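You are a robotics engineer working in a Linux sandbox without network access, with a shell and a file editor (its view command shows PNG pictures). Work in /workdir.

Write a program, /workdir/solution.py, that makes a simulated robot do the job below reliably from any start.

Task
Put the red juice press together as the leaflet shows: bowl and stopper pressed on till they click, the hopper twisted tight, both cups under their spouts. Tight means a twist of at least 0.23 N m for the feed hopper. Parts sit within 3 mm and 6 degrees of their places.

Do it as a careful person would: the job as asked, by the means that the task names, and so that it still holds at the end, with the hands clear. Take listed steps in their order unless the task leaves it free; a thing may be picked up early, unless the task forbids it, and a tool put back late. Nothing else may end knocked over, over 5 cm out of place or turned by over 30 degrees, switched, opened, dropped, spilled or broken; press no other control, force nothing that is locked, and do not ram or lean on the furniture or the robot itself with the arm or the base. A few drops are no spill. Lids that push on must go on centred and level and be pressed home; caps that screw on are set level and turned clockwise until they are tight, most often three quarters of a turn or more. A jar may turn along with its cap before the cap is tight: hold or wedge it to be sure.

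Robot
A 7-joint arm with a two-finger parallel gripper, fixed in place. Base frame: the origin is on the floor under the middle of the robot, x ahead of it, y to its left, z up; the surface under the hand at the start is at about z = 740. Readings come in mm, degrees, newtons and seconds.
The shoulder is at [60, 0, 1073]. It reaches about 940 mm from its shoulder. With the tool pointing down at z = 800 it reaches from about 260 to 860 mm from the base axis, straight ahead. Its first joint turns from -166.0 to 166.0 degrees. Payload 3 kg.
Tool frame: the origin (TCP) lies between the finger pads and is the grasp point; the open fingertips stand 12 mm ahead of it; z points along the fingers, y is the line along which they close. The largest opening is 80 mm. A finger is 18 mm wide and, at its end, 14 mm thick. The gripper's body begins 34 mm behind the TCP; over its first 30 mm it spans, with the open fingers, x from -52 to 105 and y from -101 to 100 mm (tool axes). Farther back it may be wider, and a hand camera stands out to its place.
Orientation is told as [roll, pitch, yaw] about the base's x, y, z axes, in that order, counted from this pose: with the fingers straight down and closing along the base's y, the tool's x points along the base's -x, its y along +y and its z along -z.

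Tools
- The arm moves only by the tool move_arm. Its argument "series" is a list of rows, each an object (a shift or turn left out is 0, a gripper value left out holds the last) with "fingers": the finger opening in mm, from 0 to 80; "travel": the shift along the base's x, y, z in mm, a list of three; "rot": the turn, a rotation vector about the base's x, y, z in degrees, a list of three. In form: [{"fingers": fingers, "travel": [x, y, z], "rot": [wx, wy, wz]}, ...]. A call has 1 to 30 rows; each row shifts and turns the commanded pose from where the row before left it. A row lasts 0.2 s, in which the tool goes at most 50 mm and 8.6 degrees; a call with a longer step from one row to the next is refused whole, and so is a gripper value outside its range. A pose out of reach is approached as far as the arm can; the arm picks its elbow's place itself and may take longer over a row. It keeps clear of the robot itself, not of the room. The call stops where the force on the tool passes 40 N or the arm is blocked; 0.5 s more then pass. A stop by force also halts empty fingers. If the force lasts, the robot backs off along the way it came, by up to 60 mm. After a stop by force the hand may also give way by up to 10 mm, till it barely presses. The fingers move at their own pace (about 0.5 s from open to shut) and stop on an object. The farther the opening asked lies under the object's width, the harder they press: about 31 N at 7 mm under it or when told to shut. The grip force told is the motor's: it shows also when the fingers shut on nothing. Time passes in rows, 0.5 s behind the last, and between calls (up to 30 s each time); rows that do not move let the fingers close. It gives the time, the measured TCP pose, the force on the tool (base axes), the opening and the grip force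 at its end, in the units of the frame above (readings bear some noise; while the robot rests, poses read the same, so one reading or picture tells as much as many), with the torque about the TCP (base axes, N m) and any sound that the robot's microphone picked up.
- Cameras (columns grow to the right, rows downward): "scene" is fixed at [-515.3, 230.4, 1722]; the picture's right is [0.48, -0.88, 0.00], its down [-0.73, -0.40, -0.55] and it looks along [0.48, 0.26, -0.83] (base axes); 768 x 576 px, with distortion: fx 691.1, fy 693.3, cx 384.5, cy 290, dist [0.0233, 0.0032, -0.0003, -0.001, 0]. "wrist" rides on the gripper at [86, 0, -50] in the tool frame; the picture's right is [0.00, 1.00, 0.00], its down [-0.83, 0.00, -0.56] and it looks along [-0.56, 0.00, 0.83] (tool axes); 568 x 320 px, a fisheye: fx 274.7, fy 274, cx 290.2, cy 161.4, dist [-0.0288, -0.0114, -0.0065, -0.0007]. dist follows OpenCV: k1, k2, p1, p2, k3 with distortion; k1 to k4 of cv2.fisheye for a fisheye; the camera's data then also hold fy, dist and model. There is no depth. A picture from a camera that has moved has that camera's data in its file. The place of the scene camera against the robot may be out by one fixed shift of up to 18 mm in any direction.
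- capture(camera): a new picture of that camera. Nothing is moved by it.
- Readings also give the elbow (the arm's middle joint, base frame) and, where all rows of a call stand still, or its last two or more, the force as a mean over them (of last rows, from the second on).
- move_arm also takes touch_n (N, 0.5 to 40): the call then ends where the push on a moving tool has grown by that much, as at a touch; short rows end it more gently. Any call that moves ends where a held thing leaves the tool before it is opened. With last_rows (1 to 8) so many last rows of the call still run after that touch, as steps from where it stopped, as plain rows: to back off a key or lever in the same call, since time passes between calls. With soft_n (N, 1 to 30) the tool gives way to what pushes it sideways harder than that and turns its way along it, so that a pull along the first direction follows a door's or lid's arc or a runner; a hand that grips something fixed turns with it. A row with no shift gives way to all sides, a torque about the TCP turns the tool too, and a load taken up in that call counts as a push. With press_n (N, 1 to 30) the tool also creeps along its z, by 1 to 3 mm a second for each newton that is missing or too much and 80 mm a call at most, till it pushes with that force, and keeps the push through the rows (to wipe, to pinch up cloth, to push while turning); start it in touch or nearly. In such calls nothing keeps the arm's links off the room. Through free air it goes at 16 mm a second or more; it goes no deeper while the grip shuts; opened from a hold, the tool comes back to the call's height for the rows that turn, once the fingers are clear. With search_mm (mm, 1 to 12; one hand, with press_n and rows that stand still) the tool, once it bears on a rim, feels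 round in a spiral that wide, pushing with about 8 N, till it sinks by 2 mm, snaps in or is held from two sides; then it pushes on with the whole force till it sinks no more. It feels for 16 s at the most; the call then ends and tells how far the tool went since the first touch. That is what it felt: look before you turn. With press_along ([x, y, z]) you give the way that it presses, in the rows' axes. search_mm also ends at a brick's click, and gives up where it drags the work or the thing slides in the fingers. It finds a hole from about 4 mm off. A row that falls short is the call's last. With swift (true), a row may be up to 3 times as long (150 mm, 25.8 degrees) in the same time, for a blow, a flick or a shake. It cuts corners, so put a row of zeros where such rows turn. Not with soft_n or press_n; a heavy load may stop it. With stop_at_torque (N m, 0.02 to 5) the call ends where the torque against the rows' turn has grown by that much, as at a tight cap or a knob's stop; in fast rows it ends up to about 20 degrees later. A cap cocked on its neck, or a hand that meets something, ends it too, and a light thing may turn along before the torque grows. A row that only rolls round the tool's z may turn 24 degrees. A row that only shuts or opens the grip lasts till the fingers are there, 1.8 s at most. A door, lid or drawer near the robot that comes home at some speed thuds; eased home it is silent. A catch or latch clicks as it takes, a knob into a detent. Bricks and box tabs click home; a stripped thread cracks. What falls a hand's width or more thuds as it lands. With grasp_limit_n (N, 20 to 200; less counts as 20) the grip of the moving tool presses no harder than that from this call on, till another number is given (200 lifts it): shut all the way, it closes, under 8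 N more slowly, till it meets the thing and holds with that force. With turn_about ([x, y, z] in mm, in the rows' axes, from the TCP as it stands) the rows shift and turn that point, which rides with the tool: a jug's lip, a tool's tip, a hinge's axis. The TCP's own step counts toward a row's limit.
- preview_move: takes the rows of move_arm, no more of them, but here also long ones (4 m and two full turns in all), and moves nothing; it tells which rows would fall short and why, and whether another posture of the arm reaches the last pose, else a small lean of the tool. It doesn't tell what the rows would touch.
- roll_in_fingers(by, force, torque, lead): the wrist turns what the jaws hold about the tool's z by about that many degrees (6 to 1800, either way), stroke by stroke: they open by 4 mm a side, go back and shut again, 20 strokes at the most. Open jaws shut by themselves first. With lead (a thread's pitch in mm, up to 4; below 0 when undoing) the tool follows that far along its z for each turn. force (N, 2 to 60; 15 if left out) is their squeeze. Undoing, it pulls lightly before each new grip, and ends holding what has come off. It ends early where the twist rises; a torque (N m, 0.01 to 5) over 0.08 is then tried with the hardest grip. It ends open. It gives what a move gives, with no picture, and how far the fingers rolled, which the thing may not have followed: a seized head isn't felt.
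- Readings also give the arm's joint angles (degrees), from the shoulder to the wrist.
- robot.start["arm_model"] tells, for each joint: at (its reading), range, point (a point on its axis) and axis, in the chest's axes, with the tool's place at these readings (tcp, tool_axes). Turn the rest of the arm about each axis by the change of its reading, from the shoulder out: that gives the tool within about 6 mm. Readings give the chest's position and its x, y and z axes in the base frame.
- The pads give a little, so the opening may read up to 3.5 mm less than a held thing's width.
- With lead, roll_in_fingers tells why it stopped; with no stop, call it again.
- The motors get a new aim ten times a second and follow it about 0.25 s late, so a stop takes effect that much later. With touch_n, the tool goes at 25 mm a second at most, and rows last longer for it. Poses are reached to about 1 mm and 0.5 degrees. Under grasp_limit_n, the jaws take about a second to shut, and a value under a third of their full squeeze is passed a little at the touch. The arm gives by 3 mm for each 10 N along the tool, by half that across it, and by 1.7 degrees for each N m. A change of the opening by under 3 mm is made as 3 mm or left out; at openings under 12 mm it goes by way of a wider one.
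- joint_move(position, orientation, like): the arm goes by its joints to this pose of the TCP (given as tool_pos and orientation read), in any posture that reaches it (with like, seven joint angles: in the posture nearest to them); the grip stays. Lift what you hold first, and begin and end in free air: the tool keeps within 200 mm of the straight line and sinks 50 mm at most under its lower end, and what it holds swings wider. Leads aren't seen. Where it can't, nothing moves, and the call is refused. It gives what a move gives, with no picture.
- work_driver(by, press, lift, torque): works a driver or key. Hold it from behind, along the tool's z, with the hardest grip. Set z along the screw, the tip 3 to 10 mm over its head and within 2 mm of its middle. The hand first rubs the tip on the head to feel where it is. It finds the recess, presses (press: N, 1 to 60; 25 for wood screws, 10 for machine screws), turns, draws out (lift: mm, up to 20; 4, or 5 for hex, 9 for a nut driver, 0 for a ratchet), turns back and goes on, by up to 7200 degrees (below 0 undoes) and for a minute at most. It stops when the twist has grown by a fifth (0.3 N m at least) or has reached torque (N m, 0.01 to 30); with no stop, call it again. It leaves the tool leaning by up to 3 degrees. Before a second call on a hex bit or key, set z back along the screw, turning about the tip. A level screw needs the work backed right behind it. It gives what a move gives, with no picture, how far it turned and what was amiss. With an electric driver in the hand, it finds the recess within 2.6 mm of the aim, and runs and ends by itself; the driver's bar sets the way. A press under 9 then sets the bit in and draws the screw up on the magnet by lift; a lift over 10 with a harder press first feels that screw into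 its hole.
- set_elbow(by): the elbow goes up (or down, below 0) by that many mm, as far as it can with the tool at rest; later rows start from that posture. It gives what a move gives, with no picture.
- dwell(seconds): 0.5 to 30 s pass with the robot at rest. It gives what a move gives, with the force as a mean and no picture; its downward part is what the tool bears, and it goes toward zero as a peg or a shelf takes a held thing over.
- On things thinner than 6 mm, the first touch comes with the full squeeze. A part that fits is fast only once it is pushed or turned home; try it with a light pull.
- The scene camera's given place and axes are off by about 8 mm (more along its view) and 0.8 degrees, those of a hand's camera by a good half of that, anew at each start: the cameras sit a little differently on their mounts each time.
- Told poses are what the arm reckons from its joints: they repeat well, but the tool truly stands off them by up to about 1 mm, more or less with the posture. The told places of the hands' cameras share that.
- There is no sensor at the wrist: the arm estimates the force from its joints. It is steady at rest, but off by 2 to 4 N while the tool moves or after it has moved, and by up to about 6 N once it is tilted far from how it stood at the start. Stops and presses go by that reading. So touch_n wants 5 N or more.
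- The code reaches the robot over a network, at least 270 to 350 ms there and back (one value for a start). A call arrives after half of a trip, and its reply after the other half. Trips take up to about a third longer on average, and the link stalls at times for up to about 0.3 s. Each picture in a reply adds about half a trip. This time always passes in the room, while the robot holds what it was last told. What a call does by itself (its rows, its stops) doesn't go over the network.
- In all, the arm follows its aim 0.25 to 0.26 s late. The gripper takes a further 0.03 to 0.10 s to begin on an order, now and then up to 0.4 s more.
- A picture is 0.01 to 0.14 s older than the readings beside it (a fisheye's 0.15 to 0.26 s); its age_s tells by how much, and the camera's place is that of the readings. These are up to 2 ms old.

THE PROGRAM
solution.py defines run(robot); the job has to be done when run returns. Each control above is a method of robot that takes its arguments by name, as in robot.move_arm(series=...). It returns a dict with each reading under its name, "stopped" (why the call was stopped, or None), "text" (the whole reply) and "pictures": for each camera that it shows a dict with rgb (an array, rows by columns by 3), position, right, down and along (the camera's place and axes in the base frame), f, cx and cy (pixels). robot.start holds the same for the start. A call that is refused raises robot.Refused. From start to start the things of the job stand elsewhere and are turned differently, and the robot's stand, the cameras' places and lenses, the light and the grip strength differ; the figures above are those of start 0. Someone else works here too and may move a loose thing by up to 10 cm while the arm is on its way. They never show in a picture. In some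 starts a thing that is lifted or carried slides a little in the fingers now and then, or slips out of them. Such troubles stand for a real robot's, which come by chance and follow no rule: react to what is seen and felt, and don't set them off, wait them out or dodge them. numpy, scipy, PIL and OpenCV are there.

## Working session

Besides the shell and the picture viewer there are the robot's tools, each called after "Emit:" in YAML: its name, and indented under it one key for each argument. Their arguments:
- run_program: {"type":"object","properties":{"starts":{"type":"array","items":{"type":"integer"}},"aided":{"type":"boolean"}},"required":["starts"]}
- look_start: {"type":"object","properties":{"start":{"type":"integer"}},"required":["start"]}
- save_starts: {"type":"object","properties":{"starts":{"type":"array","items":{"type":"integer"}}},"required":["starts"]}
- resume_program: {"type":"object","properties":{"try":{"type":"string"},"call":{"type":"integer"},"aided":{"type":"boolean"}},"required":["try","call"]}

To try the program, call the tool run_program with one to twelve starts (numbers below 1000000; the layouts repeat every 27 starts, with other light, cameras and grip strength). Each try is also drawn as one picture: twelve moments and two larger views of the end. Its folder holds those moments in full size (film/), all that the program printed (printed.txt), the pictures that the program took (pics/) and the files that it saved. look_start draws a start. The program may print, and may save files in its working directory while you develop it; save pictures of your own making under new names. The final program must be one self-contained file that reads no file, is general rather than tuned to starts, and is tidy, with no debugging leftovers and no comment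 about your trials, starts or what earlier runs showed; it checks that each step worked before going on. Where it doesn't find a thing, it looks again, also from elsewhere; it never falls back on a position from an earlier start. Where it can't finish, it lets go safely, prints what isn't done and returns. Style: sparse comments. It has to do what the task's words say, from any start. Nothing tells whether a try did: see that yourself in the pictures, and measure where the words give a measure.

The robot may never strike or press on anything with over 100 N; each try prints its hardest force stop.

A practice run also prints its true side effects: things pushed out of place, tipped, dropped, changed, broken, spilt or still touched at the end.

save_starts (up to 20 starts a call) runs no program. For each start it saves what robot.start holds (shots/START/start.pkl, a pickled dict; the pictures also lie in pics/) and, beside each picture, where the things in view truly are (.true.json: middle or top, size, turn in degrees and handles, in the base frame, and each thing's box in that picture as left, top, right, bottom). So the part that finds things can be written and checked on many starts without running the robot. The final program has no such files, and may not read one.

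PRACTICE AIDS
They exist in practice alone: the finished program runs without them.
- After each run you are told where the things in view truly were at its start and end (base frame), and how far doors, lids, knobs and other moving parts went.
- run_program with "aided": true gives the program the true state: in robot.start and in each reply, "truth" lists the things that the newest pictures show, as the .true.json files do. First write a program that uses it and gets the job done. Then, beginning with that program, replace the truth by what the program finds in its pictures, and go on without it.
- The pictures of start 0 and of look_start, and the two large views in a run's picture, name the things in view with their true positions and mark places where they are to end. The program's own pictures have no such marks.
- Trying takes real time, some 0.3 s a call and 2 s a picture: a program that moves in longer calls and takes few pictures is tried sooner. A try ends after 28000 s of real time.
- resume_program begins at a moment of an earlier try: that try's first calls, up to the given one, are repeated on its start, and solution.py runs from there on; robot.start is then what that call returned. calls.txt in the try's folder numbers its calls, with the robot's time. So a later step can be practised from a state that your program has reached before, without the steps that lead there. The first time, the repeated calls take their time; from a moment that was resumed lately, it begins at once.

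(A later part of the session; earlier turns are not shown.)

```bash
cd /workdir; wc -l src/*.py dev/*.py; cat src/1_geometry.py src/2_shapes.py src/3_models.py
```

```text
   103 src/1_geometry.py
   133 src/2_shapes.py
    37 src/3_models.py
   205 src/4_vision.py
   196 src/5_arm.py
    65 src/6_parts.py
   198 src/7_bench.py
   528 src/8_job.py
    39 dev/ba.py
    32 dev/collect1.py
    28 dev/colours.py
    59 dev/dims.py
     9 dev/exp.py
    27 dev/geo.py
    58 dev/harness.py
    37 dev/lib.py
     5 dev/logsheet.py
    23 dev/meas.py
    19 dev/mkresume.py
    92 dev/mv.py
    13 dev/resume.py
    20 dev/shapes0.py
    14 dev/sheet.py
    10 dev/survey.py
    12 dev/survey2.py
    18 dev/t1.py
    28 dev/t10.py
    15 dev/t11.py
    11 dev/t2.py
    19 dev/t3.py
    24 dev/t4.py
    32 dev/t5.py
    12 dev/t6.py
    15 dev/t7.py
    11 dev/t8.py
    18 dev/t9.py
   106 dev/vis.py
  2271 total
"""Assembles the slow juice press in the leaflet's order. Units: mm, degrees, newtons."""
from functools import cached_property, lru_cache
from itertools import islice, product

import cv2
import numpy as np
from scipy.spatial import ConvexHull
from scipy.spatial.transform import Rotation

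TABLE, BOARD = 740.0, 748.0
UP = np.array([0.0, 0.0, 1.0])
FINGERS_DOWN = np.diag([-1.0, 1.0, -1.0])

# The hand in tool axes, as boxes from corner to corner; a finger is measured from its pad.
CAMERA = np.array([[0, -0.8268, -0.5625, 86.2], [1, 0, 0, 0], [0, -0.5625, 0.8268, -49.3], [0, 0, 0, 1]])
FINGER = np.array([((-9, 0, -8), (9, 14, 12)), ((-10, 9, -20), (10, 20, -10)), ((-10.5, 10, -34), (10.5, 25, -20))], float)
PALM = np.array([((-21, -102, -45), (21, 102, -34)), ((-30, -104, -105), (30, 104, -45)), ((-52, -17, -105), (-30, 17, -45)),
                 ((72, -15, -105), (108, 15, -48)), ((30, -8, -110), (72, 8, -72)), ((-55, -88, -180), (55, 55, -105))], float)


class Trouble(Exception):
    """A step did not work and has to be begun anew."""


# ---------------------------------------------------------------- geometry

def unit(v):
    return v / (np.linalg.norm(v, axis=-1, keepdims=True) + 1e-12)


def wrap(angle, middle=0.0):
    return (angle - middle + 180) % 360 - 180 + middle


def turn(vector):
    return Rotation.from_rotvec(np.array(vector, float), degrees=True).as_matrix()


def turn_of(matrix):
    return Rotation.from_matrix(matrix).as_rotvec(degrees=True)


def rz(angle):
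    cosine, sine = np.cos(np.radians(angle)), np.sin(np.radians(angle))
    return np.array([[cosine, -sine, 0], [sine, cosine, 0], [0, 0, 1]])


def polar(radius, angle, z=0.0):
    return np.array([radius * np.cos(np.radians(angle)), radius * np.sin(np.radians(angle)), z])


def heading(v):
    return np.degrees(np.arctan2(v[..., 1], v[..., 0]))


def between(a, b):
    return np.degrees(np.arccos(np.clip((unit(a) * unit(b)).sum(-1), -1, 1)))


def swing(a, b):
    """The shortest turn that takes direction a to direction b."""
    return unit(np.cross(a, b)) * np.asarray(between(a, b))[..., None]


def pose(place=(0, 0, 0), axes=np.eye(3)):
    T = np.eye(4)
    T[:3, :3], T[:3, 3] = axes, place
    return T


def shifted(T, by):
    return pose(T[:3, 3] + by, T[:3, :3])


def carry(T, points):
    return points @ T[..., :3, :3].swapaxes(-1, -2) + (T[:3, 3] if T.ndim == 2 else T[:, None, :3, 3])


def backed(T, by):
    """The tool pose drawn back along its fingers."""
    return T @ pose((0, 0, -by))


def turned(T, angle, about):
    """The pose turned round the upright through a point."""
    return pose(about, rz(angle)) @ pose(-about) @ T


def apart(a, b):
    return np.linalg.norm(a - b, axis=-1)


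def tool_axes(yaw, lean=0.0):
    """Fingers down, tipped by lean towards the heading yaw; the camera trails behind."""
    return rz(yaw) @ turn([0, -lean, 0]) @ FINGERS_DOWN


def yaw_and_swing(axes):
    tip = swing(-UP, axes[..., 2])
    return heading(-np.einsum('...ji,...j->...i', turn(tip), axes[..., 0])), tip


inverse = np.linalg.inv


# ---------------------------------------------------------------- shapes

class Shape:
    """A body of lathes (outline in r and z, axis place) and boxes (middle, half size, turn), with a rib's crest."""

    def __init__(self, lathes=(), boxes=(), paint=(), rib=None, clear=False, step=2.5):
        self.lathes = [(np.array(outline, float), np.array([*at, 0.0])) for outline, at in lathes]
        self.boxes = [(np.array(middle, float), np.array(half, float), turn(by)) for middle, half, by in boxes]
        self.clear, self.step, self.fields, self.cones, self.known = clear, step, [], [], {}
        edges, skin = [], []
        for outline, at in self.lathes:
            inside = np.zeros((760, 400), np.uint8)
            cv2.fillPoly(inside, [np.int32((np.where(outline[:, :1] > 0, outline, outline - [5, 0]) + [0, 30]) * 32)], 1, shift=3)
            self.fields.append((cv2.distanceTransform(1 - inside, cv2.DIST_L2, 5) - cv2.distanceTransform(inside, cv2.DIST_L2, 5)) / 4)
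            for before, here, after in zip(np.roll(outline, 1, 0), outline, np.roll(outline, -1, 0)):
                if here[0] > 0 and between(here - before, after - here) > 28:
                    points = circle(*here, step)
                    edges.append(np.c_[at + points, unit(np.cross(UP, points))])
                if after[1] > here[1] + 1 and min(here[0], after[0]) > 0:
                    self.cones.append((*here, *after, at))
                skin += [at + circle(r, z, 7) for r, z in np.linspace(here, after, 2 + int(np.hypot(*(after - here)) / 9))[1:]]
        for middle, half, R in self.boxes:
            for axis in range(3):
                for signs in ((1, 1), (1, -1), (-1, 1), (-1, -1)):
                    along = np.arange(1.5 - half[axis], half[axis] - 1, step)
                    points = np.roll(np.c_[along, np.tile(signs * np.roll(half, -axis)[1:], (len(along), 1))], axis, 1)
                    edges.append(np.c_[middle + points @ R.T, np.tile(R[:, axis], (len(along), 1))])
            skin.append(middle + box_skin(-half, half, max(8, step)) @ R.T)
        if rib is not None:
            edges.append(np.c_[rib, unit(np.gradient(rib, axis=0))])
            skin.append(rib[::3])
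        self.is_round = not self.boxes and rib is None
        self.edges, self.skin = np.vstack(edges), np.vstack(skin)
        self.spots = np.vstack([np.c_[points, np.tile(colour, (len(points), 1))] for colour, points in paint])
        self.middle = np.array([0, 0, (self.skin[:, 2].min() + self.skin[:, 2].max()) / 2])
        self.size = np.linalg.norm(self.skin - self.middle, axis=1).max()
        foot = np.hypot(*self.skin[self.skin[:, 2] < self.skin[:, 2].min() + 0.1, :2].T).max()
        self.least_tilt = 0.65 * np.degrees(np.arcsin((BOARD - TABLE) / (2 * foot)))

    def distance(self, points, opaque=False):
        """Signed distance to the surface."""
        nearest = np.full(points.shape[:-1], 1e3)
        for (_, at), field in list(zip(self.lathes, self.fields))[int(opaque and self.clear):]:
            r, z = np.hypot(points[..., 0] - at[0], points[..., 1] - at[1]) * 4, (points[..., 2] + 30) * 4
            column, row = np.minimum(r, 399), np.clip(z, 0, 759)
            value = field[(row + 0.5).astype(int), (column + 0.5).astype(int)] + np.hypot(r - column, z - row) / 5
            nearest = np.minimum(nearest, value)
        for middle, half, R in self.boxes:
            out = np.abs((points - middle) @ R) - half
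            nearest = np.minimum(nearest, np.linalg.norm(np.maximum(out, 0), axis=-1) + np.minimum(out.max(-1), 0))
        return nearest

    def hides(self, points, eye):
        steps = np.r_[0.8:12:1.2, 12:min(2 * self.size, 140):2.5]
        return (self.distance(points[:, None] + unit(eye - points)[:, None] * steps[:, None], True) < -0.45).any(1)

    def outline(self, eye, every=1):
        """Points and tangents of the edges and silhouettes that are seen from eye."""
        edges = [self.edges]
        for r0, z0, r1, z1, at in self.cones:
            e = eye - at
            cosine = (r0 + (r1 - r0) * (e[2] - z0) / (z1 - z0)) / (np.hypot(e[0], e[1]) + 1e-9)
            if abs(cosine) < 1:
                count = int(np.hypot(r1 - r0, z1 - z0) / self.step) + 1
                for angle in heading(e) + np.degrees(np.arccos(cosine)) * np.array([-1, 1]):
                    low, high = polar(r0, angle, z0), polar(r1, angle, z1)
                    points = at + low + (np.arange(count)[:, None] + 0.5) / count * (high - low)
                    edges.append(np.c_[points, np.tile(unit(high - low), (count, 1))])
        edges = np.vstack(edges)[::every]
        edges = edges[~self.hides(edges[:, :3], eye)]
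        return edges[:, :3], edges[:, 3:]

    def template(self, eye, thinning):
        """A thinned outline and the coloured spots in sight, kept for like viewpoints."""
        side = heading(eye) if self.is_round else 0.0
        key = (round(between(eye - self.middle, UP) / 6), round(np.log(np.linalg.norm(eye - self.middle)) * 4),
               0 if self.is_round else round(heading(eye) / 10))
            seen_from = eye @ rz(side)
            spots = self.spots[~self.hides(self.spots[:, :3], seen_from)]
            self.known[key] = *self.outline(seen_from, max(2, len(self.edges) // 200)), spots[:, :3], spots[:, 3:]
        points, tangents, spots, colours = (a[::thinning] for a in self.known[key])
        R = rz(side).T
        return points @ R, tangents @ R, spots @ R, colours

    def resting(self, tilt, towards, yaw=0.0):
        """The pose with its middle over the origin and its lowest point at zero height."""
        R = turn(polar(tilt, towards + 90)) @ rz(yaw)
        return pose(-(R @ self.middle) * [1, 1, 0] - UP * (self.skin @ R[2]).min(), R)


def circle(radius, z, step):
    angles = np.linspace(0, 2 * np.pi, int(max(12, 2 * np.pi * radius / step)), endpoint=False)
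    return np.c_[radius * np.cos(angles), radius * np.sin(angles), z + 0 * angles]


def box_skin(low, high, step):
    ticks = [np.linspace(a, b, 2 + int((b - a) / step)) for a, b in zip(low, high)]
    points = np.stack(np.meshgrid(*ticks), -1).reshape(-1, 3)
    return points[((points == low) | (points == high)).any(1)]


def lathe(*outline, at=(0, 0)):
    return outline, at


def ring(inner, outer, low, high, at=(0, 0)):
    return lathe((outer, low), (outer, high), (inner, high), (inner, low), at=at)


def bands(*rings, at=(0, 0)):
    return np.vstack([circle(r, z, max(r / 2, 1)) for r, z in rings]) + [*at, 0]


def helix(radii, low, high, turns):
    share = np.linspace(0, 1, 170)
    return polar(np.interp(share, np.linspace(0, 1, len(radii)), radii), 360 * turns * share, low + (high - low) * share).T


def spoke(radius, angle, z, half):
    return polar(radius, angle, z), half, (0, 0, angle)


def finger_skin(box, opening, side, step):
    return (box_skin(*box, step) + [0, opening / 2, 0]) * [1, side, 1]


@lru_cache
def hand_skin(opening, step=5):
    fingers = [finger_skin(box, opening, side, step) for box in FINGER for side in (-1, 1)]
    return np.float32(np.vstack(fingers + [box_skin(*box, 3 * step) for box in PALM]))

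# Colours are log red/green, log blue/green and log brightness.
RED, GREEN, LIME, BROWN = (0.8, -0.09, -0.8), (-0.42, -0.6, -0.7), (-0.32, -0.3, -0.33), (0.22, -0.14, -0.95)
WHITE, PALE, GREY, BLACK, SMOKE = (0, 0, 0), (0.01, -0.02, -0.35), (-0.01, 0.02, -0.75), (-0.02, 0.04, -1.3), (-0.12, 0.03, -0.5)
GREEN_RING, GREY_RING, SOCKET = (-68, -82), (68, -82), polar(79, -130)[:2]
CUP = lathe((0, 0), (25.7, 0), (28.5, 72), (25.4, 72), (23, 3), (0, 3))
BOWL_WALL = lathe((11.5, 0), (55.5, 0), (55.5, 82), (52.3, 82), (52.3, 4), (11.5, 4))

MOTOR = Shape([lathe((0, 8), (67, 8), (63, 70), (55.5, 98), (0, 98)),
               lathe((0, 98), (11, 98), (11, 100), (5.5, 100), (5.5, 128), (0, 128)),
               ring(27, 31.8, 14, 19, GREEN_RING), ring(27, 31.8, 14, 19, GREY_RING)],
              [((0, -27, 5), (111.6, 99.6, 3), (0, 0, 0))],
              [(RED, bands((65, 40), (59.5, 84))), (GREEN, bands((29.4, 19), at=GREEN_RING)),
               (GREY, bands((29.4, 19), at=GREY_RING))])
LEAFLET = Shape(boxes=[((0, -14, 133), (210, 1, 151), (-28, 0, 0))], step=8,
                paint=[(WHITE, np.array([(x, 0.53 * z - 87, z) for x in (-204, 204) for z in range(15, 260, 20)], float))])
JUICE_CUP = Shape([CUP], paint=[(LIME, bands((26.5, 18), (27.7, 52)))], clear=True)
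PULP_CUP = Shape([CUP], paint=[(GREY, bands((26.5, 18), (27.7, 52), (24.7, 52), (12, 0)))])
PLAIN_BOWL = Shape([BOWL_WALL], paint=[(SMOKE, bands((55.5, 45), (55.5, 70)))], clear=True)
BOWL = Shape([BOWL_WALL, ring(6, 9, 16, 25, SOCKET)],
             [spoke(73, -130, 9.5, (19, 10, 6.5)), spoke(73, -50, 10, (19, 11, 6))],
             [(SMOKE, bands((55.5, 45))),
              (GREEN, np.vstack([bands((7.5, 25), at=SOCKET), [polar(r, -130, z) for r in (62, 67, 89) for z in (3, 16)]]))],
             clear=True)
CAGE = Shape([ring(46.3, 51, 57.5, 68), ring(46.3, 51, 0, 6)], paint=[(WHITE, bands((48.6, 68), (48.6, 6), (48.6, 0), (51, 63)))])
STRAINER = Shape([lathe((12.5, 0), (32.5, 0), (43, 64), (45.2, 64), (45.2, 74), (39, 74), (39, 64), (30, 7), (12.5, 7))],
                 paint=[(BROWN, bands((42, 74), (45.2, 69), (22, 7), (22, 0))), (PALE, bands((35.8, 20), (39.9, 45)))])
AUGER_PAINT = [(BROWN, bands((27.5, 22), (23.5, 38), (16, 50.5), (14, 0)))]
PLAIN_AUGER = Shape([lathe((0, 0), (23, 0), (28.5, 10), (29, 28), (21.5, 47), (12, 55), (6.6, 56), (6.6, 71), (0, 72))], paint=AUGER_PAINT)
AUGER = Shape([lathe((0, 0), (23.5, 0), (25, 8), (25, 28), (21.7, 38), (17, 48), (11.5, 54), (6.6, 56), (6.6, 70.5), (0, 72))],
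              paint=AUGER_PAINT, rib=helix((28.6, 28.7, 30, 26.8, 23), 7.2, 48.2, 2.5))
HOPPER = Shape([lathe((60, 0), (60, 14), (24.2, 14), (24.2, 66), (28.5, 74), (25, 74), (20, 66), (20, 9), (56, 9), (56, 0))],
               paint=[(BLACK, bands((50, 14), (35, 14), (24.2, 40), (20, 50), (40, 9)))])
PUSHER = Shape([lathe((0, 0), (19.3, 0), (19.3, 57.5), (29.3, 57.5), (29.3, 61), (13.6, 61), (13.6, 80), (0, 80))],
               paint=[(WHITE, bands((22, 61), (7, 80))), (PALE, bands((19.3, 15), (19.3, 40)))])
STOPPER = Shape([lathe((0, 0), (5.7, 0), (5.7, 7), (9.3, 7), (9.3, 22), (0, 22))],
                paint=[((0.85, -0.09, -0.5), bands((3, 22), (9.3, 14)))], step=1.0)
```

```bash
cd /workdir; cat src/4_vision.py src/5_arm.py
```

```text
# ---------------------------------------------------------------- vision

class View:
    """A wrist picture. The mount holds the camera's true offset, as a shift and a turn in its own axes."""

    def __init__(self, picture, mount, tool, opening):
        self.lens, self.mount, self.opening = picture, mount, opening
        told = pose(picture['position'], np.array([picture['right'], picture['down'], picture['along']]).T)
        told = 0.6 * told + 0.4 * tool @ CAMERA
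        u, _, v = np.linalg.svd(told[:3, :3].T)
        self.told_axes, self.told_place = u @ v, told[:3, 3]
        self.tool = pose(self.told_place, self.told_axes.T) @ inverse(CAMERA)
        smooth = cv2.GaussianBlur(picture['rgb'].astype(np.float32), (0, 0), 0.7)
        self.gx, self.gy = (cv2.Scharr(np.log(smooth + 25), -1, *order) / 32 for order in ((1, 0), (0, 1)))
        red, green, blue = cv2.split(np.log(smooth + 12))
        light = (red + green + blue) / 3
        self.colour = cv2.merge([red - green - 0.13, blue - green + 0.16, light - np.percentile(light[40:240, 60:500], 85)])
        self.mask_fingers()

    def mask_fingers(self):
        height, width = self.colour.shape[:2]
        self.free, self.maps = np.zeros((height, width), np.uint8), {}
        cv2.circle(self.free, (width // 2, height // 2), int(0.48 * width), 1, -1)
        self.free[[0, 1, -2, -1]] = 0
        for side, box in product((-1, 1), FINGER):
            self.mask(carry(self.tool, finger_skin(box, self.opening, side, 50)))

    def mask(self, points):
        hull = cv2.convexHull(np.int32(np.round(self.project(points))))
        cv2.fillConvexPoly(self.free, hull, 0)
        cv2.polylines(self.free, [hull], True, 0, 3)
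        self.maps = {}

    @property
    def place(self):
        return self.told_place + self.mount[:3] @ self.told_axes

    @property
    def axes(self):
        return cv2.Rodrigues(np.radians(self.mount[3:]))[0].T @ self.told_axes

    def pixel(self, q):
        lens, k = self.lens, self.lens['dist']
        r = np.hypot(q[..., 0], q[..., 1]) + 1e-9
        t = np.minimum(np.arctan2(r, q[..., 2]), 1.4)
        scale = t * np.polyval([k[3], k[2], k[1], k[0], 1], t * t) / r
        return q[..., :2] * scale[..., None] * [lens['f'], lens['fy']] + [lens['cx'], lens['cy']]

    def project(self, points):
        return self.pixel((points - self.place) @ self.axes.T)

    def slopes(self, points):
        """Camera coordinates, pixels, and how the pixels change with the camera coordinates."""
        q = (points - self.place) @ self.axes.T
        uv = self.pixel(q)
        return q, uv, np.stack([self.pixel(q + 0.1 * e) - uv for e in np.eye(3)], -1) * 10

    @staticmethod
    def sample(image, uv):
        uv = uv.astype(np.float32).reshape(-1, uv.shape[-2], 2)
        return cv2.remap(image, uv[..., 0], uv[..., 1], cv2.INTER_LINEAR)

    def edge_maps(self, slack):
        """Edge strength over its surroundings for eight directions, spread by slack pixels."""
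        if slack not in self.maps:
            layers = []
            for angle in np.arange(8) * np.pi / 8:
                across, along = (np.sqrt(((self.gx * np.cos(a) + self.gy * np.sin(a)) ** 2).mean(2)) for a in (angle, angle + np.pi / 2))
                strength = np.float32(np.maximum(across - along, 0) ** 2)
                strength = cv2.dilate(strength / (strength + 0.018 ** 2), np.ones((2 * slack - 1,) * 2))
                layers.append(cv2.GaussianBlur(strength, (0, 0), 0.6 * slack) - 0.7 * cv2.blur(strength, (27, 27)))
            self.maps[slack] = np.float32(layers) * self.free
        return self.maps[slack]


def likeness(seen, colours):
    tolerance = 0.06 + 0.3 * np.hypot(colours[:, 0], colours[:, 1])
    miss = (seen - np.float32(colours)) / np.float32(np.c_[tolerance, tolerance, np.full(len(colours), 0.4)])
    return np.exp(-0.5 * np.einsum('...i,...i->...', miss, miss))


def scan(shape, T, shifts, views, slack, most=5):
    """How well the shape matches, in edges and colour, at the pose T moved by each of the shifts."""
    sums, middle = np.zeros((4, len(shifts))), carry(T, shape.middle)
    for view in nearest_views(views, middle, most):
        points, tangents, spots, colours = shape.template(carry(inverse(T), view.place), 1 + (slack > 2))
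        q, uv, D = view.slopes(carry(T, np.vstack([points, spots, shape.middle])))
        slide = np.float32(shifts @ view.axes.T)
        moved = np.float32(uv - uv[-1])[:-1] + (slide @ np.float32(D - D[-1])[:-1].reshape(-1, 3).T).reshape(len(shifts), -1, 2)
        moved = np.int32(moved + np.float32(view.pixel(q[-1] + slide) + 0.5)[:, None])
        height, width = view.free.shape
        cell = np.clip(moved[..., 1], 0, height - 1) * width + np.clip(moved[..., 0], 0, width - 1)
        n, free, weight = len(points), view.free.take(cell), 300 / np.linalg.norm(q[-1])
        along = np.einsum('nij,nj->ni', D[:n], tangents @ T[:3, :3].T @ view.axes.T)
        layer = np.int32(np.rint(heading(along) / 22.5 + 4)) % 8
        sums[0] += weight * view.edge_maps(slack).take(cell[:, :n] + layer * height * width).mean(1)
        sums[1] += weight * free[:, :n].mean(1)
        if len(spots):
            sums[2] += weight * (likeness(view.colour.reshape(-1, 3).take(cell[:, n:], 0), colours) * free[:, n:]).mean(1)
            sums[3] += weight * free[:, n:].mean(1)
    return np.maximum(sums[0], 0) / (sums[1] + 0.3) * (0.1 + sums[2] / (sums[3] + 0.3))


def nearest_views(views, point, most):
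    costs = []
    for view in views:
        q = view.axes @ (point - view.place)
        off = np.abs(view.pixel(q) - [view.lens['cx'], view.lens['cy']]) / [290, 185]
        costs.append(np.linalg.norm(q) * (1 + off.max() ** 4) if off.max() < 1 else np.inf)
    return [views[i] for i in np.argsort(costs)[:most] if np.isfinite(costs[i])]


def best_match(shape, poses, shifts, views, slack):
    scores = np.array([scan(shape, T, shifts, views, slack) for T in poses])
    which, where = np.unravel_index(scores.argmax(), scores.shape)
    return scores[which, where], shifted(poses[which], shifts[where])


def match(shape, T, views):
    return scan(shape, T, np.zeros((1, 3)), views, 2)[0]


def grid(reach, step):
    ticks = np.arange(-int(reach / step), int(reach / step) + 1) * step
    return np.stack(np.meshgrid(ticks, ticks, [0.0]), -1).reshape(-1, 3)


def edge_profiles(view, shape, T, about, frame, reach):
    """Edge candidates across each outline point, and how the point moves with the pose and the mount."""
    points, tangents = shape.outline(carry(inverse(T), view.place))
    points = carry(T, points)
    q, uv, D = view.slopes(points)
    normal = unit(np.einsum('nij,nj->ni', D, tangents @ T[:3, :3].T @ view.axes.T)[:, ::-1] * [1, -1])
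    seen = view.sample(view.free, uv)[0] > 0
    if seen.sum() < 8:
        return None
    points, q, uv, D, normal = (a[seen] for a in (points, q, uv, D, normal))
    g = np.einsum('ni,nij->nj', normal, D)
    G = g @ view.axes
    J = np.c_[G @ frame, np.radians(np.cross(points - about, G)) @ frame, -g, np.radians(np.cross(g, q))]
    offsets = np.arange(-reach - 0.5, reach + 0.6, 0.5)
    line = uv[:, None] + normal[:, None] * offsets[:, None]
    gx, gy, nx, ny = view.sample(view.gx, line), view.sample(view.gy, line), normal[:, :1, None], normal[:, 1:, None]
    across, along = np.sqrt(((gx * nx + gy * ny) ** 2).mean(-1)), np.sqrt(((gx * ny - gy * nx) ** 2).mean(-1))
    a, b, c = across[:, :-2], across[:, 1:-1], across[:, 2:]
    strength = np.where((b >= a) & (b > c), np.maximum(b - along[:, 1:-1], 0), 0) ** 2
    where = offsets[1:-1] + np.clip(0.25 * (a - c) / (a - 2 * b + c - 1e-9), -0.25, 0.25)
    strength = strength / (strength + 0.018 ** 2)
    best = np.argsort(-strength, axis=1)[:, :reach + 1]
    return J, np.take_along_axis(where, best, 1), np.take_along_axis(strength, best, 1)


def fit(shape, T, views, spread, reaches=(8, 3), about=None, frame=np.eye(3)):
    """Moves the shape onto the edges in the views; returns its pose and the share of its outline that is matched.

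    The spread says how far it may shift and turn in the frame's axes; six more numbers free the camera mount.
    """
    spread, random, total, quality = np.array(spread, float) + 1e-4, np.random.default_rng(1), np.zeros(len(spread)), 0.0
    about = carry(T, shape.middle) if about is None else about
    for reach in reaches:
        found = [p for p in (edge_profiles(view, shape, T, about, frame, reach) for view in views) if p]
        if not found:
            return T, 0.0
        J, where, strength = (np.vstack(part) for part in zip(*found))
        J, x = J[:, :len(spread)], np.zeros(len(spread))
        if reach > 3:
            some, offsets = slice(None, None, len(J) // 500 + 1), np.arange(-reach - 1, reach + 1.1, 0.5)
            sigma = np.minimum(spread, 0.6 * reach / (np.sqrt((J ** 2).mean(0)) + 1e-6))
            samples = random.normal(size=(1200, len(x))) * sigma
            for width in np.geomspace(reach / 4 + 0.5, 0.8, 6):
                table = (strength[some, None] * np.exp(-0.5 * ((where[some, None] - offsets[:, None]) / width) ** 2)).max(2)
                cell = np.clip(np.rint((samples @ J[some].T - offsets[0]) * 2), 0, len(offsets) - 1).astype(int)
                score = table[np.arange(len(table)), cell].mean(1) - 0.002 * (((total + samples) / spread) ** 2).sum(1)
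                elite = samples[np.argsort(-score)[:30]]
                x = elite[0]
                samples = elite[random.integers(12, size=1200)] + random.normal(size=(1200, 30)) @ (elite - elite.mean(0)) / 8
                samples[0] = x
        for width in (1.2, 1.2, 1, 1, 1, 0.9, 0.9, 0.8, 0.8, 0.8):
            weights = strength * np.exp(-0.5 * ((where - (J @ x)[:, None]) / width) ** 2)
            best = np.arange(len(J)), weights.argmax(1)
            w, prior = weights[best], 4 / spread ** 2
            x = np.linalg.solve(J.T @ (J * w[:, None]) + np.diag(prior), J.T @ (w * where[best]) - prior * total)
        spin, quality = turn(frame @ x[3:6]), w.mean()
        T = pose(about + frame @ x[:3] + spin @ (T[:3, 3] - about), spin @ T[:3, :3])
        about, total = about + frame @ x[:3], total + x
        if len(x) > 6:
            views[0].mount += x[6:]
    return T, quality


def red_spots(picture, height):
    """Where the larger red patches of a scene picture lie at that height, the largest first."""
    rgb = cv2.GaussianBlur(picture['rgb'].astype(np.float32), (0, 0), 1.5) + 8
    red = np.uint8((rgb[..., 0] > 2.3 * rgb[..., 1]) & (rgb[..., 0] > 45))
    _, _, stats, middles = cv2.connectedComponentsWithStats(red)
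    K = np.array([[picture['f'], 0, picture['cx']], [0, picture['fy'], picture['cy']], [0, 0, 1]])
    spots = []
    for i in 1 + np.argsort(-stats[1:, cv2.CC_STAT_AREA]):
        if stats[i, cv2.CC_STAT_AREA] > 100:
            x, y = cv2.undistortPoints(middles[i].reshape(1, 1, 2), K, np.array(picture['dist'])).ravel()
            ray = np.array([x, y, 1]) @ [picture['right'], picture['down'], picture['along']]
            spots.append(picture['position'] + ray * (height - picture['position'][2]) / ray[2])
    return spots


# ---------------------------------------------------------------- the arm

class Kinematics:
    def __init__(self, start):
        model, chest = start['arm_model'], np.array(start['chest axes']).T
        self.zero, self.range = np.array(model['at']), np.array(model['range'])
        self.points = np.array(model['point']) @ chest.T + start['chest position']
        self.axes = unit(np.array(model['axis']) @ chest.T)
        self.tcp = chest @ model['tcp'] + start['chest position']
        self.tool = chest @ np.array(model['tool_axes']).T
        self.shoulder = self.points[0]

    def forward(self, joints):
        R, t, points, axes = np.tile(np.eye(3), (len(joints), 1, 1)), np.zeros((len(joints), 3)), [], []
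        for point, axis, angle in zip(self.points, self.axes, (joints - self.zero).T):
            points.append(R @ point + t)
            axes.append(R @ axis)
            R = R @ turn(angle[:, None] * axis)
            t = points[-1] - R @ point
        return R @ self.tcp + t, R @ self.tool, np.stack(points, 1), np.stack(axes, 1)

    def solve(self, poses):
        """Elbow-up postures for the poses, and how many degrees each has to spare (below 0: out of reach)."""
        place, axes = poses[:, :3, 3], poses[:, :3, :3]
        joints = np.tile([0.0, 25, 0, 105, 0, 50, 0], (len(poses), 1))
        joints[:, 0] = heading(place - self.shoulder)
        joints[:, 6] = wrap(joints[:, 0] - yaw_and_swing(axes)[0], -45)
        for step in range(24):
            tcp, tool, points, hinges = self.forward(joints)
            error = np.c_[(place - tcp) / 300, np.radians(turn_of(axes @ tool.transpose(0, 2, 1)))]
            J = np.concatenate([np.cross(hinges, tcp[:, None] - points) / 300, hinges], 2).transpose(0, 2, 1)
            pull = -np.radians(joints) * [0, 0, 0.5, 0, 0.15, 0, 0] * (step < 18)
            wanted = error[..., None] - J @ pull[..., None]
            move = pull + (J.transpose(0, 2, 1) @ np.linalg.solve(J @ J.transpose(0, 2, 1) + 2e-4 * np.eye(6), wanted))[..., 0]
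            joints = joints + np.degrees(move * np.minimum(1, 0.4 / (np.abs(move).max(1, keepdims=True) + 1e-9)))
            joints[:, 3] = np.maximum(joints[:, 3], 30)
        low, high = self.range.T.copy()
        low[3:6], high[4] = (38, -100, 6), 100
        spare = np.minimum(joints - low, high - joints).min(1) - 4
        return joints, np.where(np.linalg.norm(error, axis=1) < 0.005, spare, -90)


class Arm:
    def __init__(self, robot):
        self.robot, self.kinematics = robot, Kinematics(robot.start)
        self.reply, self.held_width, self.snaps, self.popped = robot.start, None, 0, False
        self.aim = self.tool

    @property
    def tool(self):
        axes = Rotation.from_euler('xyz', self.reply['orientation'], degrees=True).as_matrix()
        return pose(self.reply['tool_pos'], axes @ FINGERS_DOWN)

    @property
    def force(self):
        return np.array(self.reply['ft_force'])

    def bearing(self, place):
        return heading(place - self.kinematics.shoulder)

    def distance(self, place):
        return np.linalg.norm((place - self.kinematics.shoulder)[..., :2], axis=-1)

    def listen(self, reply):
        """A catch snaps as it takes and pops as it opens."""
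        heard = str(reply.get('heard'))
        self.snaps += 'snap' in heard
        self.popped |= 'pop' in heard
        return reply

    def capture(self, camera):
        return self.listen(self.robot.capture(camera=camera))['pictures'][camera]

    def note(self, reply):
        self.reply = self.listen(reply)
        if reply['stopped'] or any(key.startswith('out of reach') for key in reply):
            self.aim = self.tool
        if self.held_width is not None and ('left the tool' in str(reply['stopped']) or abs(reply['opening'] - self.held_width) > 2.8):
            self.held_width = None
            raise Trouble('it slipped out of the fingers')
        return reply['stopped']

    def rows_to(self, poses, speed):
        rows, last = [], self.aim
        for T in poses:
            shift, spin = T[:3, 3] - last[:3, 3], turn_of(T[:3, :3] @ last[:3, :3].T)
            count = int(max(np.linalg.norm(shift) / speed, np.linalg.norm(spin) / 8.5)) + 1
            rows += [{'travel': (shift / count).tolist(), 'rot': (spin / count).tolist()}] * count
            last = T
        return rows

    def move(self, *poses, speed=40, **options):
        """Goes straight from pose to pose; tells why it stopped, if it did."""
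        rows = self.rows_to(poses, speed)
        if 'fingers' in options:
            rows[0] = dict(rows[0], fingers=float(options.pop('fingers')))
        self.aim = poses[-1]
        for first in range(0, len(rows), 30):
            if self.note(self.robot.move_arm(series=rows[first:first + 30], **options)):
                break
        return self.reply['stopped']

    def touch(self, place, speed, force=6):
        """Goes straight for the place, without turning; tells whether something stopped it."""
        start, way = self.aim, unit(place - self.aim[:3, 3])
        stopped = self.move(pose(place, start[:3, :3]), speed=speed, touch_n=force)
        if "row's line" in str(stopped):
            self.aim = shifted(start, way * (way @ (self.tool - start)[:3, 3]))
        return bool(stopped)

    def sync(self, tool):
        """In free air the tool stands at its aim, so a reading corrects what is known of that."""
        share = 0.5 if self.is_at(self.aim, 1.5) else 1.0
        spin = turn(share * turn_of(tool[:3, :3] @ self.aim[:3, :3].T))
        self.aim = pose((self.aim + share * (tool - self.aim))[:3, 3], spin @ self.aim[:3, :3])

    def fingers(self, opening):
        """Moves the fingers and waits till they rest."""
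        for _ in range(4):
            before = self.reply['opening']
            self.note(self.robot.move_arm(series=[{'fingers': float(opening)}]))
            if min(abs(self.reply['opening'] - before), abs(self.reply['opening'] - opening)) < 0.6:
                break

    def pushing(self):
        """The way to press so that the yielding arm pushes straight down."""
        return unit(polar(-0.08, self.bearing(self.aim[:3, 3]), -1))

    def press(self, force):
        """Pushes down from a touch, up to that force or till a catch takes, and lets off again."""
        snaps, start, idle = self.snaps, self.aim, self.force[2]
        for _ in range(10):
            missing = force - (self.force[2] - idle)
            if missing < 2 or self.snaps > snaps or self.move(shifted(self.aim, self.pushing() * min(missing / 2.6, 3)), speed=2):
                break
        debug('pressed', (self.tool - start)[2, 3], self.force, self.snaps > snaps)
        self.move(pose([*start[:2, 3], self.tool[2, 3] + 0.5], start[:3, :3]), speed=5)

    def twist(self, angle, axis, force, torque, pace=3.0):
        """Turns the tool round an upright axis while it presses down; tells whether the torque stopped it."""
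        count = int(np.ceil(abs(angle) / pace))
        poses = [turned(self.aim, angle * (i + 1) / count, axis) for i in range(count)]
        stopped = self.move(*poses, press_n=force, press_along=self.pushing().tolist(), stop_at_torque=torque)
        debug('twisted', self.tool, self.force, self.reply['torque'], str(stopped)[:30])
        return 'torque' in str(stopped)

    def ease_off(self):
        """Takes the push off after a twist."""
        self.move(shifted(self.aim, -self.pushing() * max(self.force[2] - 2, 0.5) / 2.4), speed=5)
        self.aim = self.tool

    def can_follow(self, poses):
        rows = self.rows_to(poses, 400)
        try:
            return 'would fall short' not in self.listen(self.robot.preview_move(series=self.merged(rows)))
        except self.robot.Refused:
            return False

    @staticmethod
    def merged(rows):
        """Joins equal rows into long ones."""
        groups = []
        for row in rows:
            if groups and groups[-1][0] is row:
                groups[-1][1] += 1
            else:
                groups.append([row, 1])
        return [{key: [v * count for v in row[key]] for key in row} for row, count in groups]

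    def arc(self, start, goal, fineness=1):
        """Poses on a curve round the shoulder, turning the way that the last joint allows."""
        ends, shoulder = [], self.kinematics.shoulder
        joint7 = self.reply['joint angles'][6]
        for T, middle in ((start, -joint7), (goal, 45)):
            yaw, tip = yaw_and_swing(T[:3, :3])
            bearing = self.bearing(T[:3, 3])
            ends.append(np.r_[self.distance(T[:3, 3]), bearing, T[2, 3], wrap(yaw - bearing, middle), tip])
        count = int(fineness * (np.abs(ends[1] - ends[0])[:4] / [120, 12, 120, 40]).max()) + 1
        return [pose(polar(*v[:3]) + shoulder * [1, 1, 0], turn(v[4:]) @ tool_axes(v[1] + v[3]))
                for v in np.linspace(*ends, count + 1)[1:]]

    def change_posture(self, T, like=None):
        angles = Rotation.from_matrix(T[:3, :3] @ FINGERS_DOWN).as_euler('xyz', degrees=True)
        options = {} if like is None else {'like': like.tolist()}
        try:
            reply = self.robot.joint_move(position=T[:3, 3].tolist(), orientation=angles.tolist(), **options)
        except self.robot.Refused:
            return False
        self.aim = T
        return not self.note(reply)

    def is_at(self, T, within=4.0):
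        return (np.linalg.norm(self.tool[:3, 3] - T[:3, 3]) < within
                and np.linalg.norm(turn_of(self.tool[:3, :3] @ T[:3, :3].T)) < within)
```

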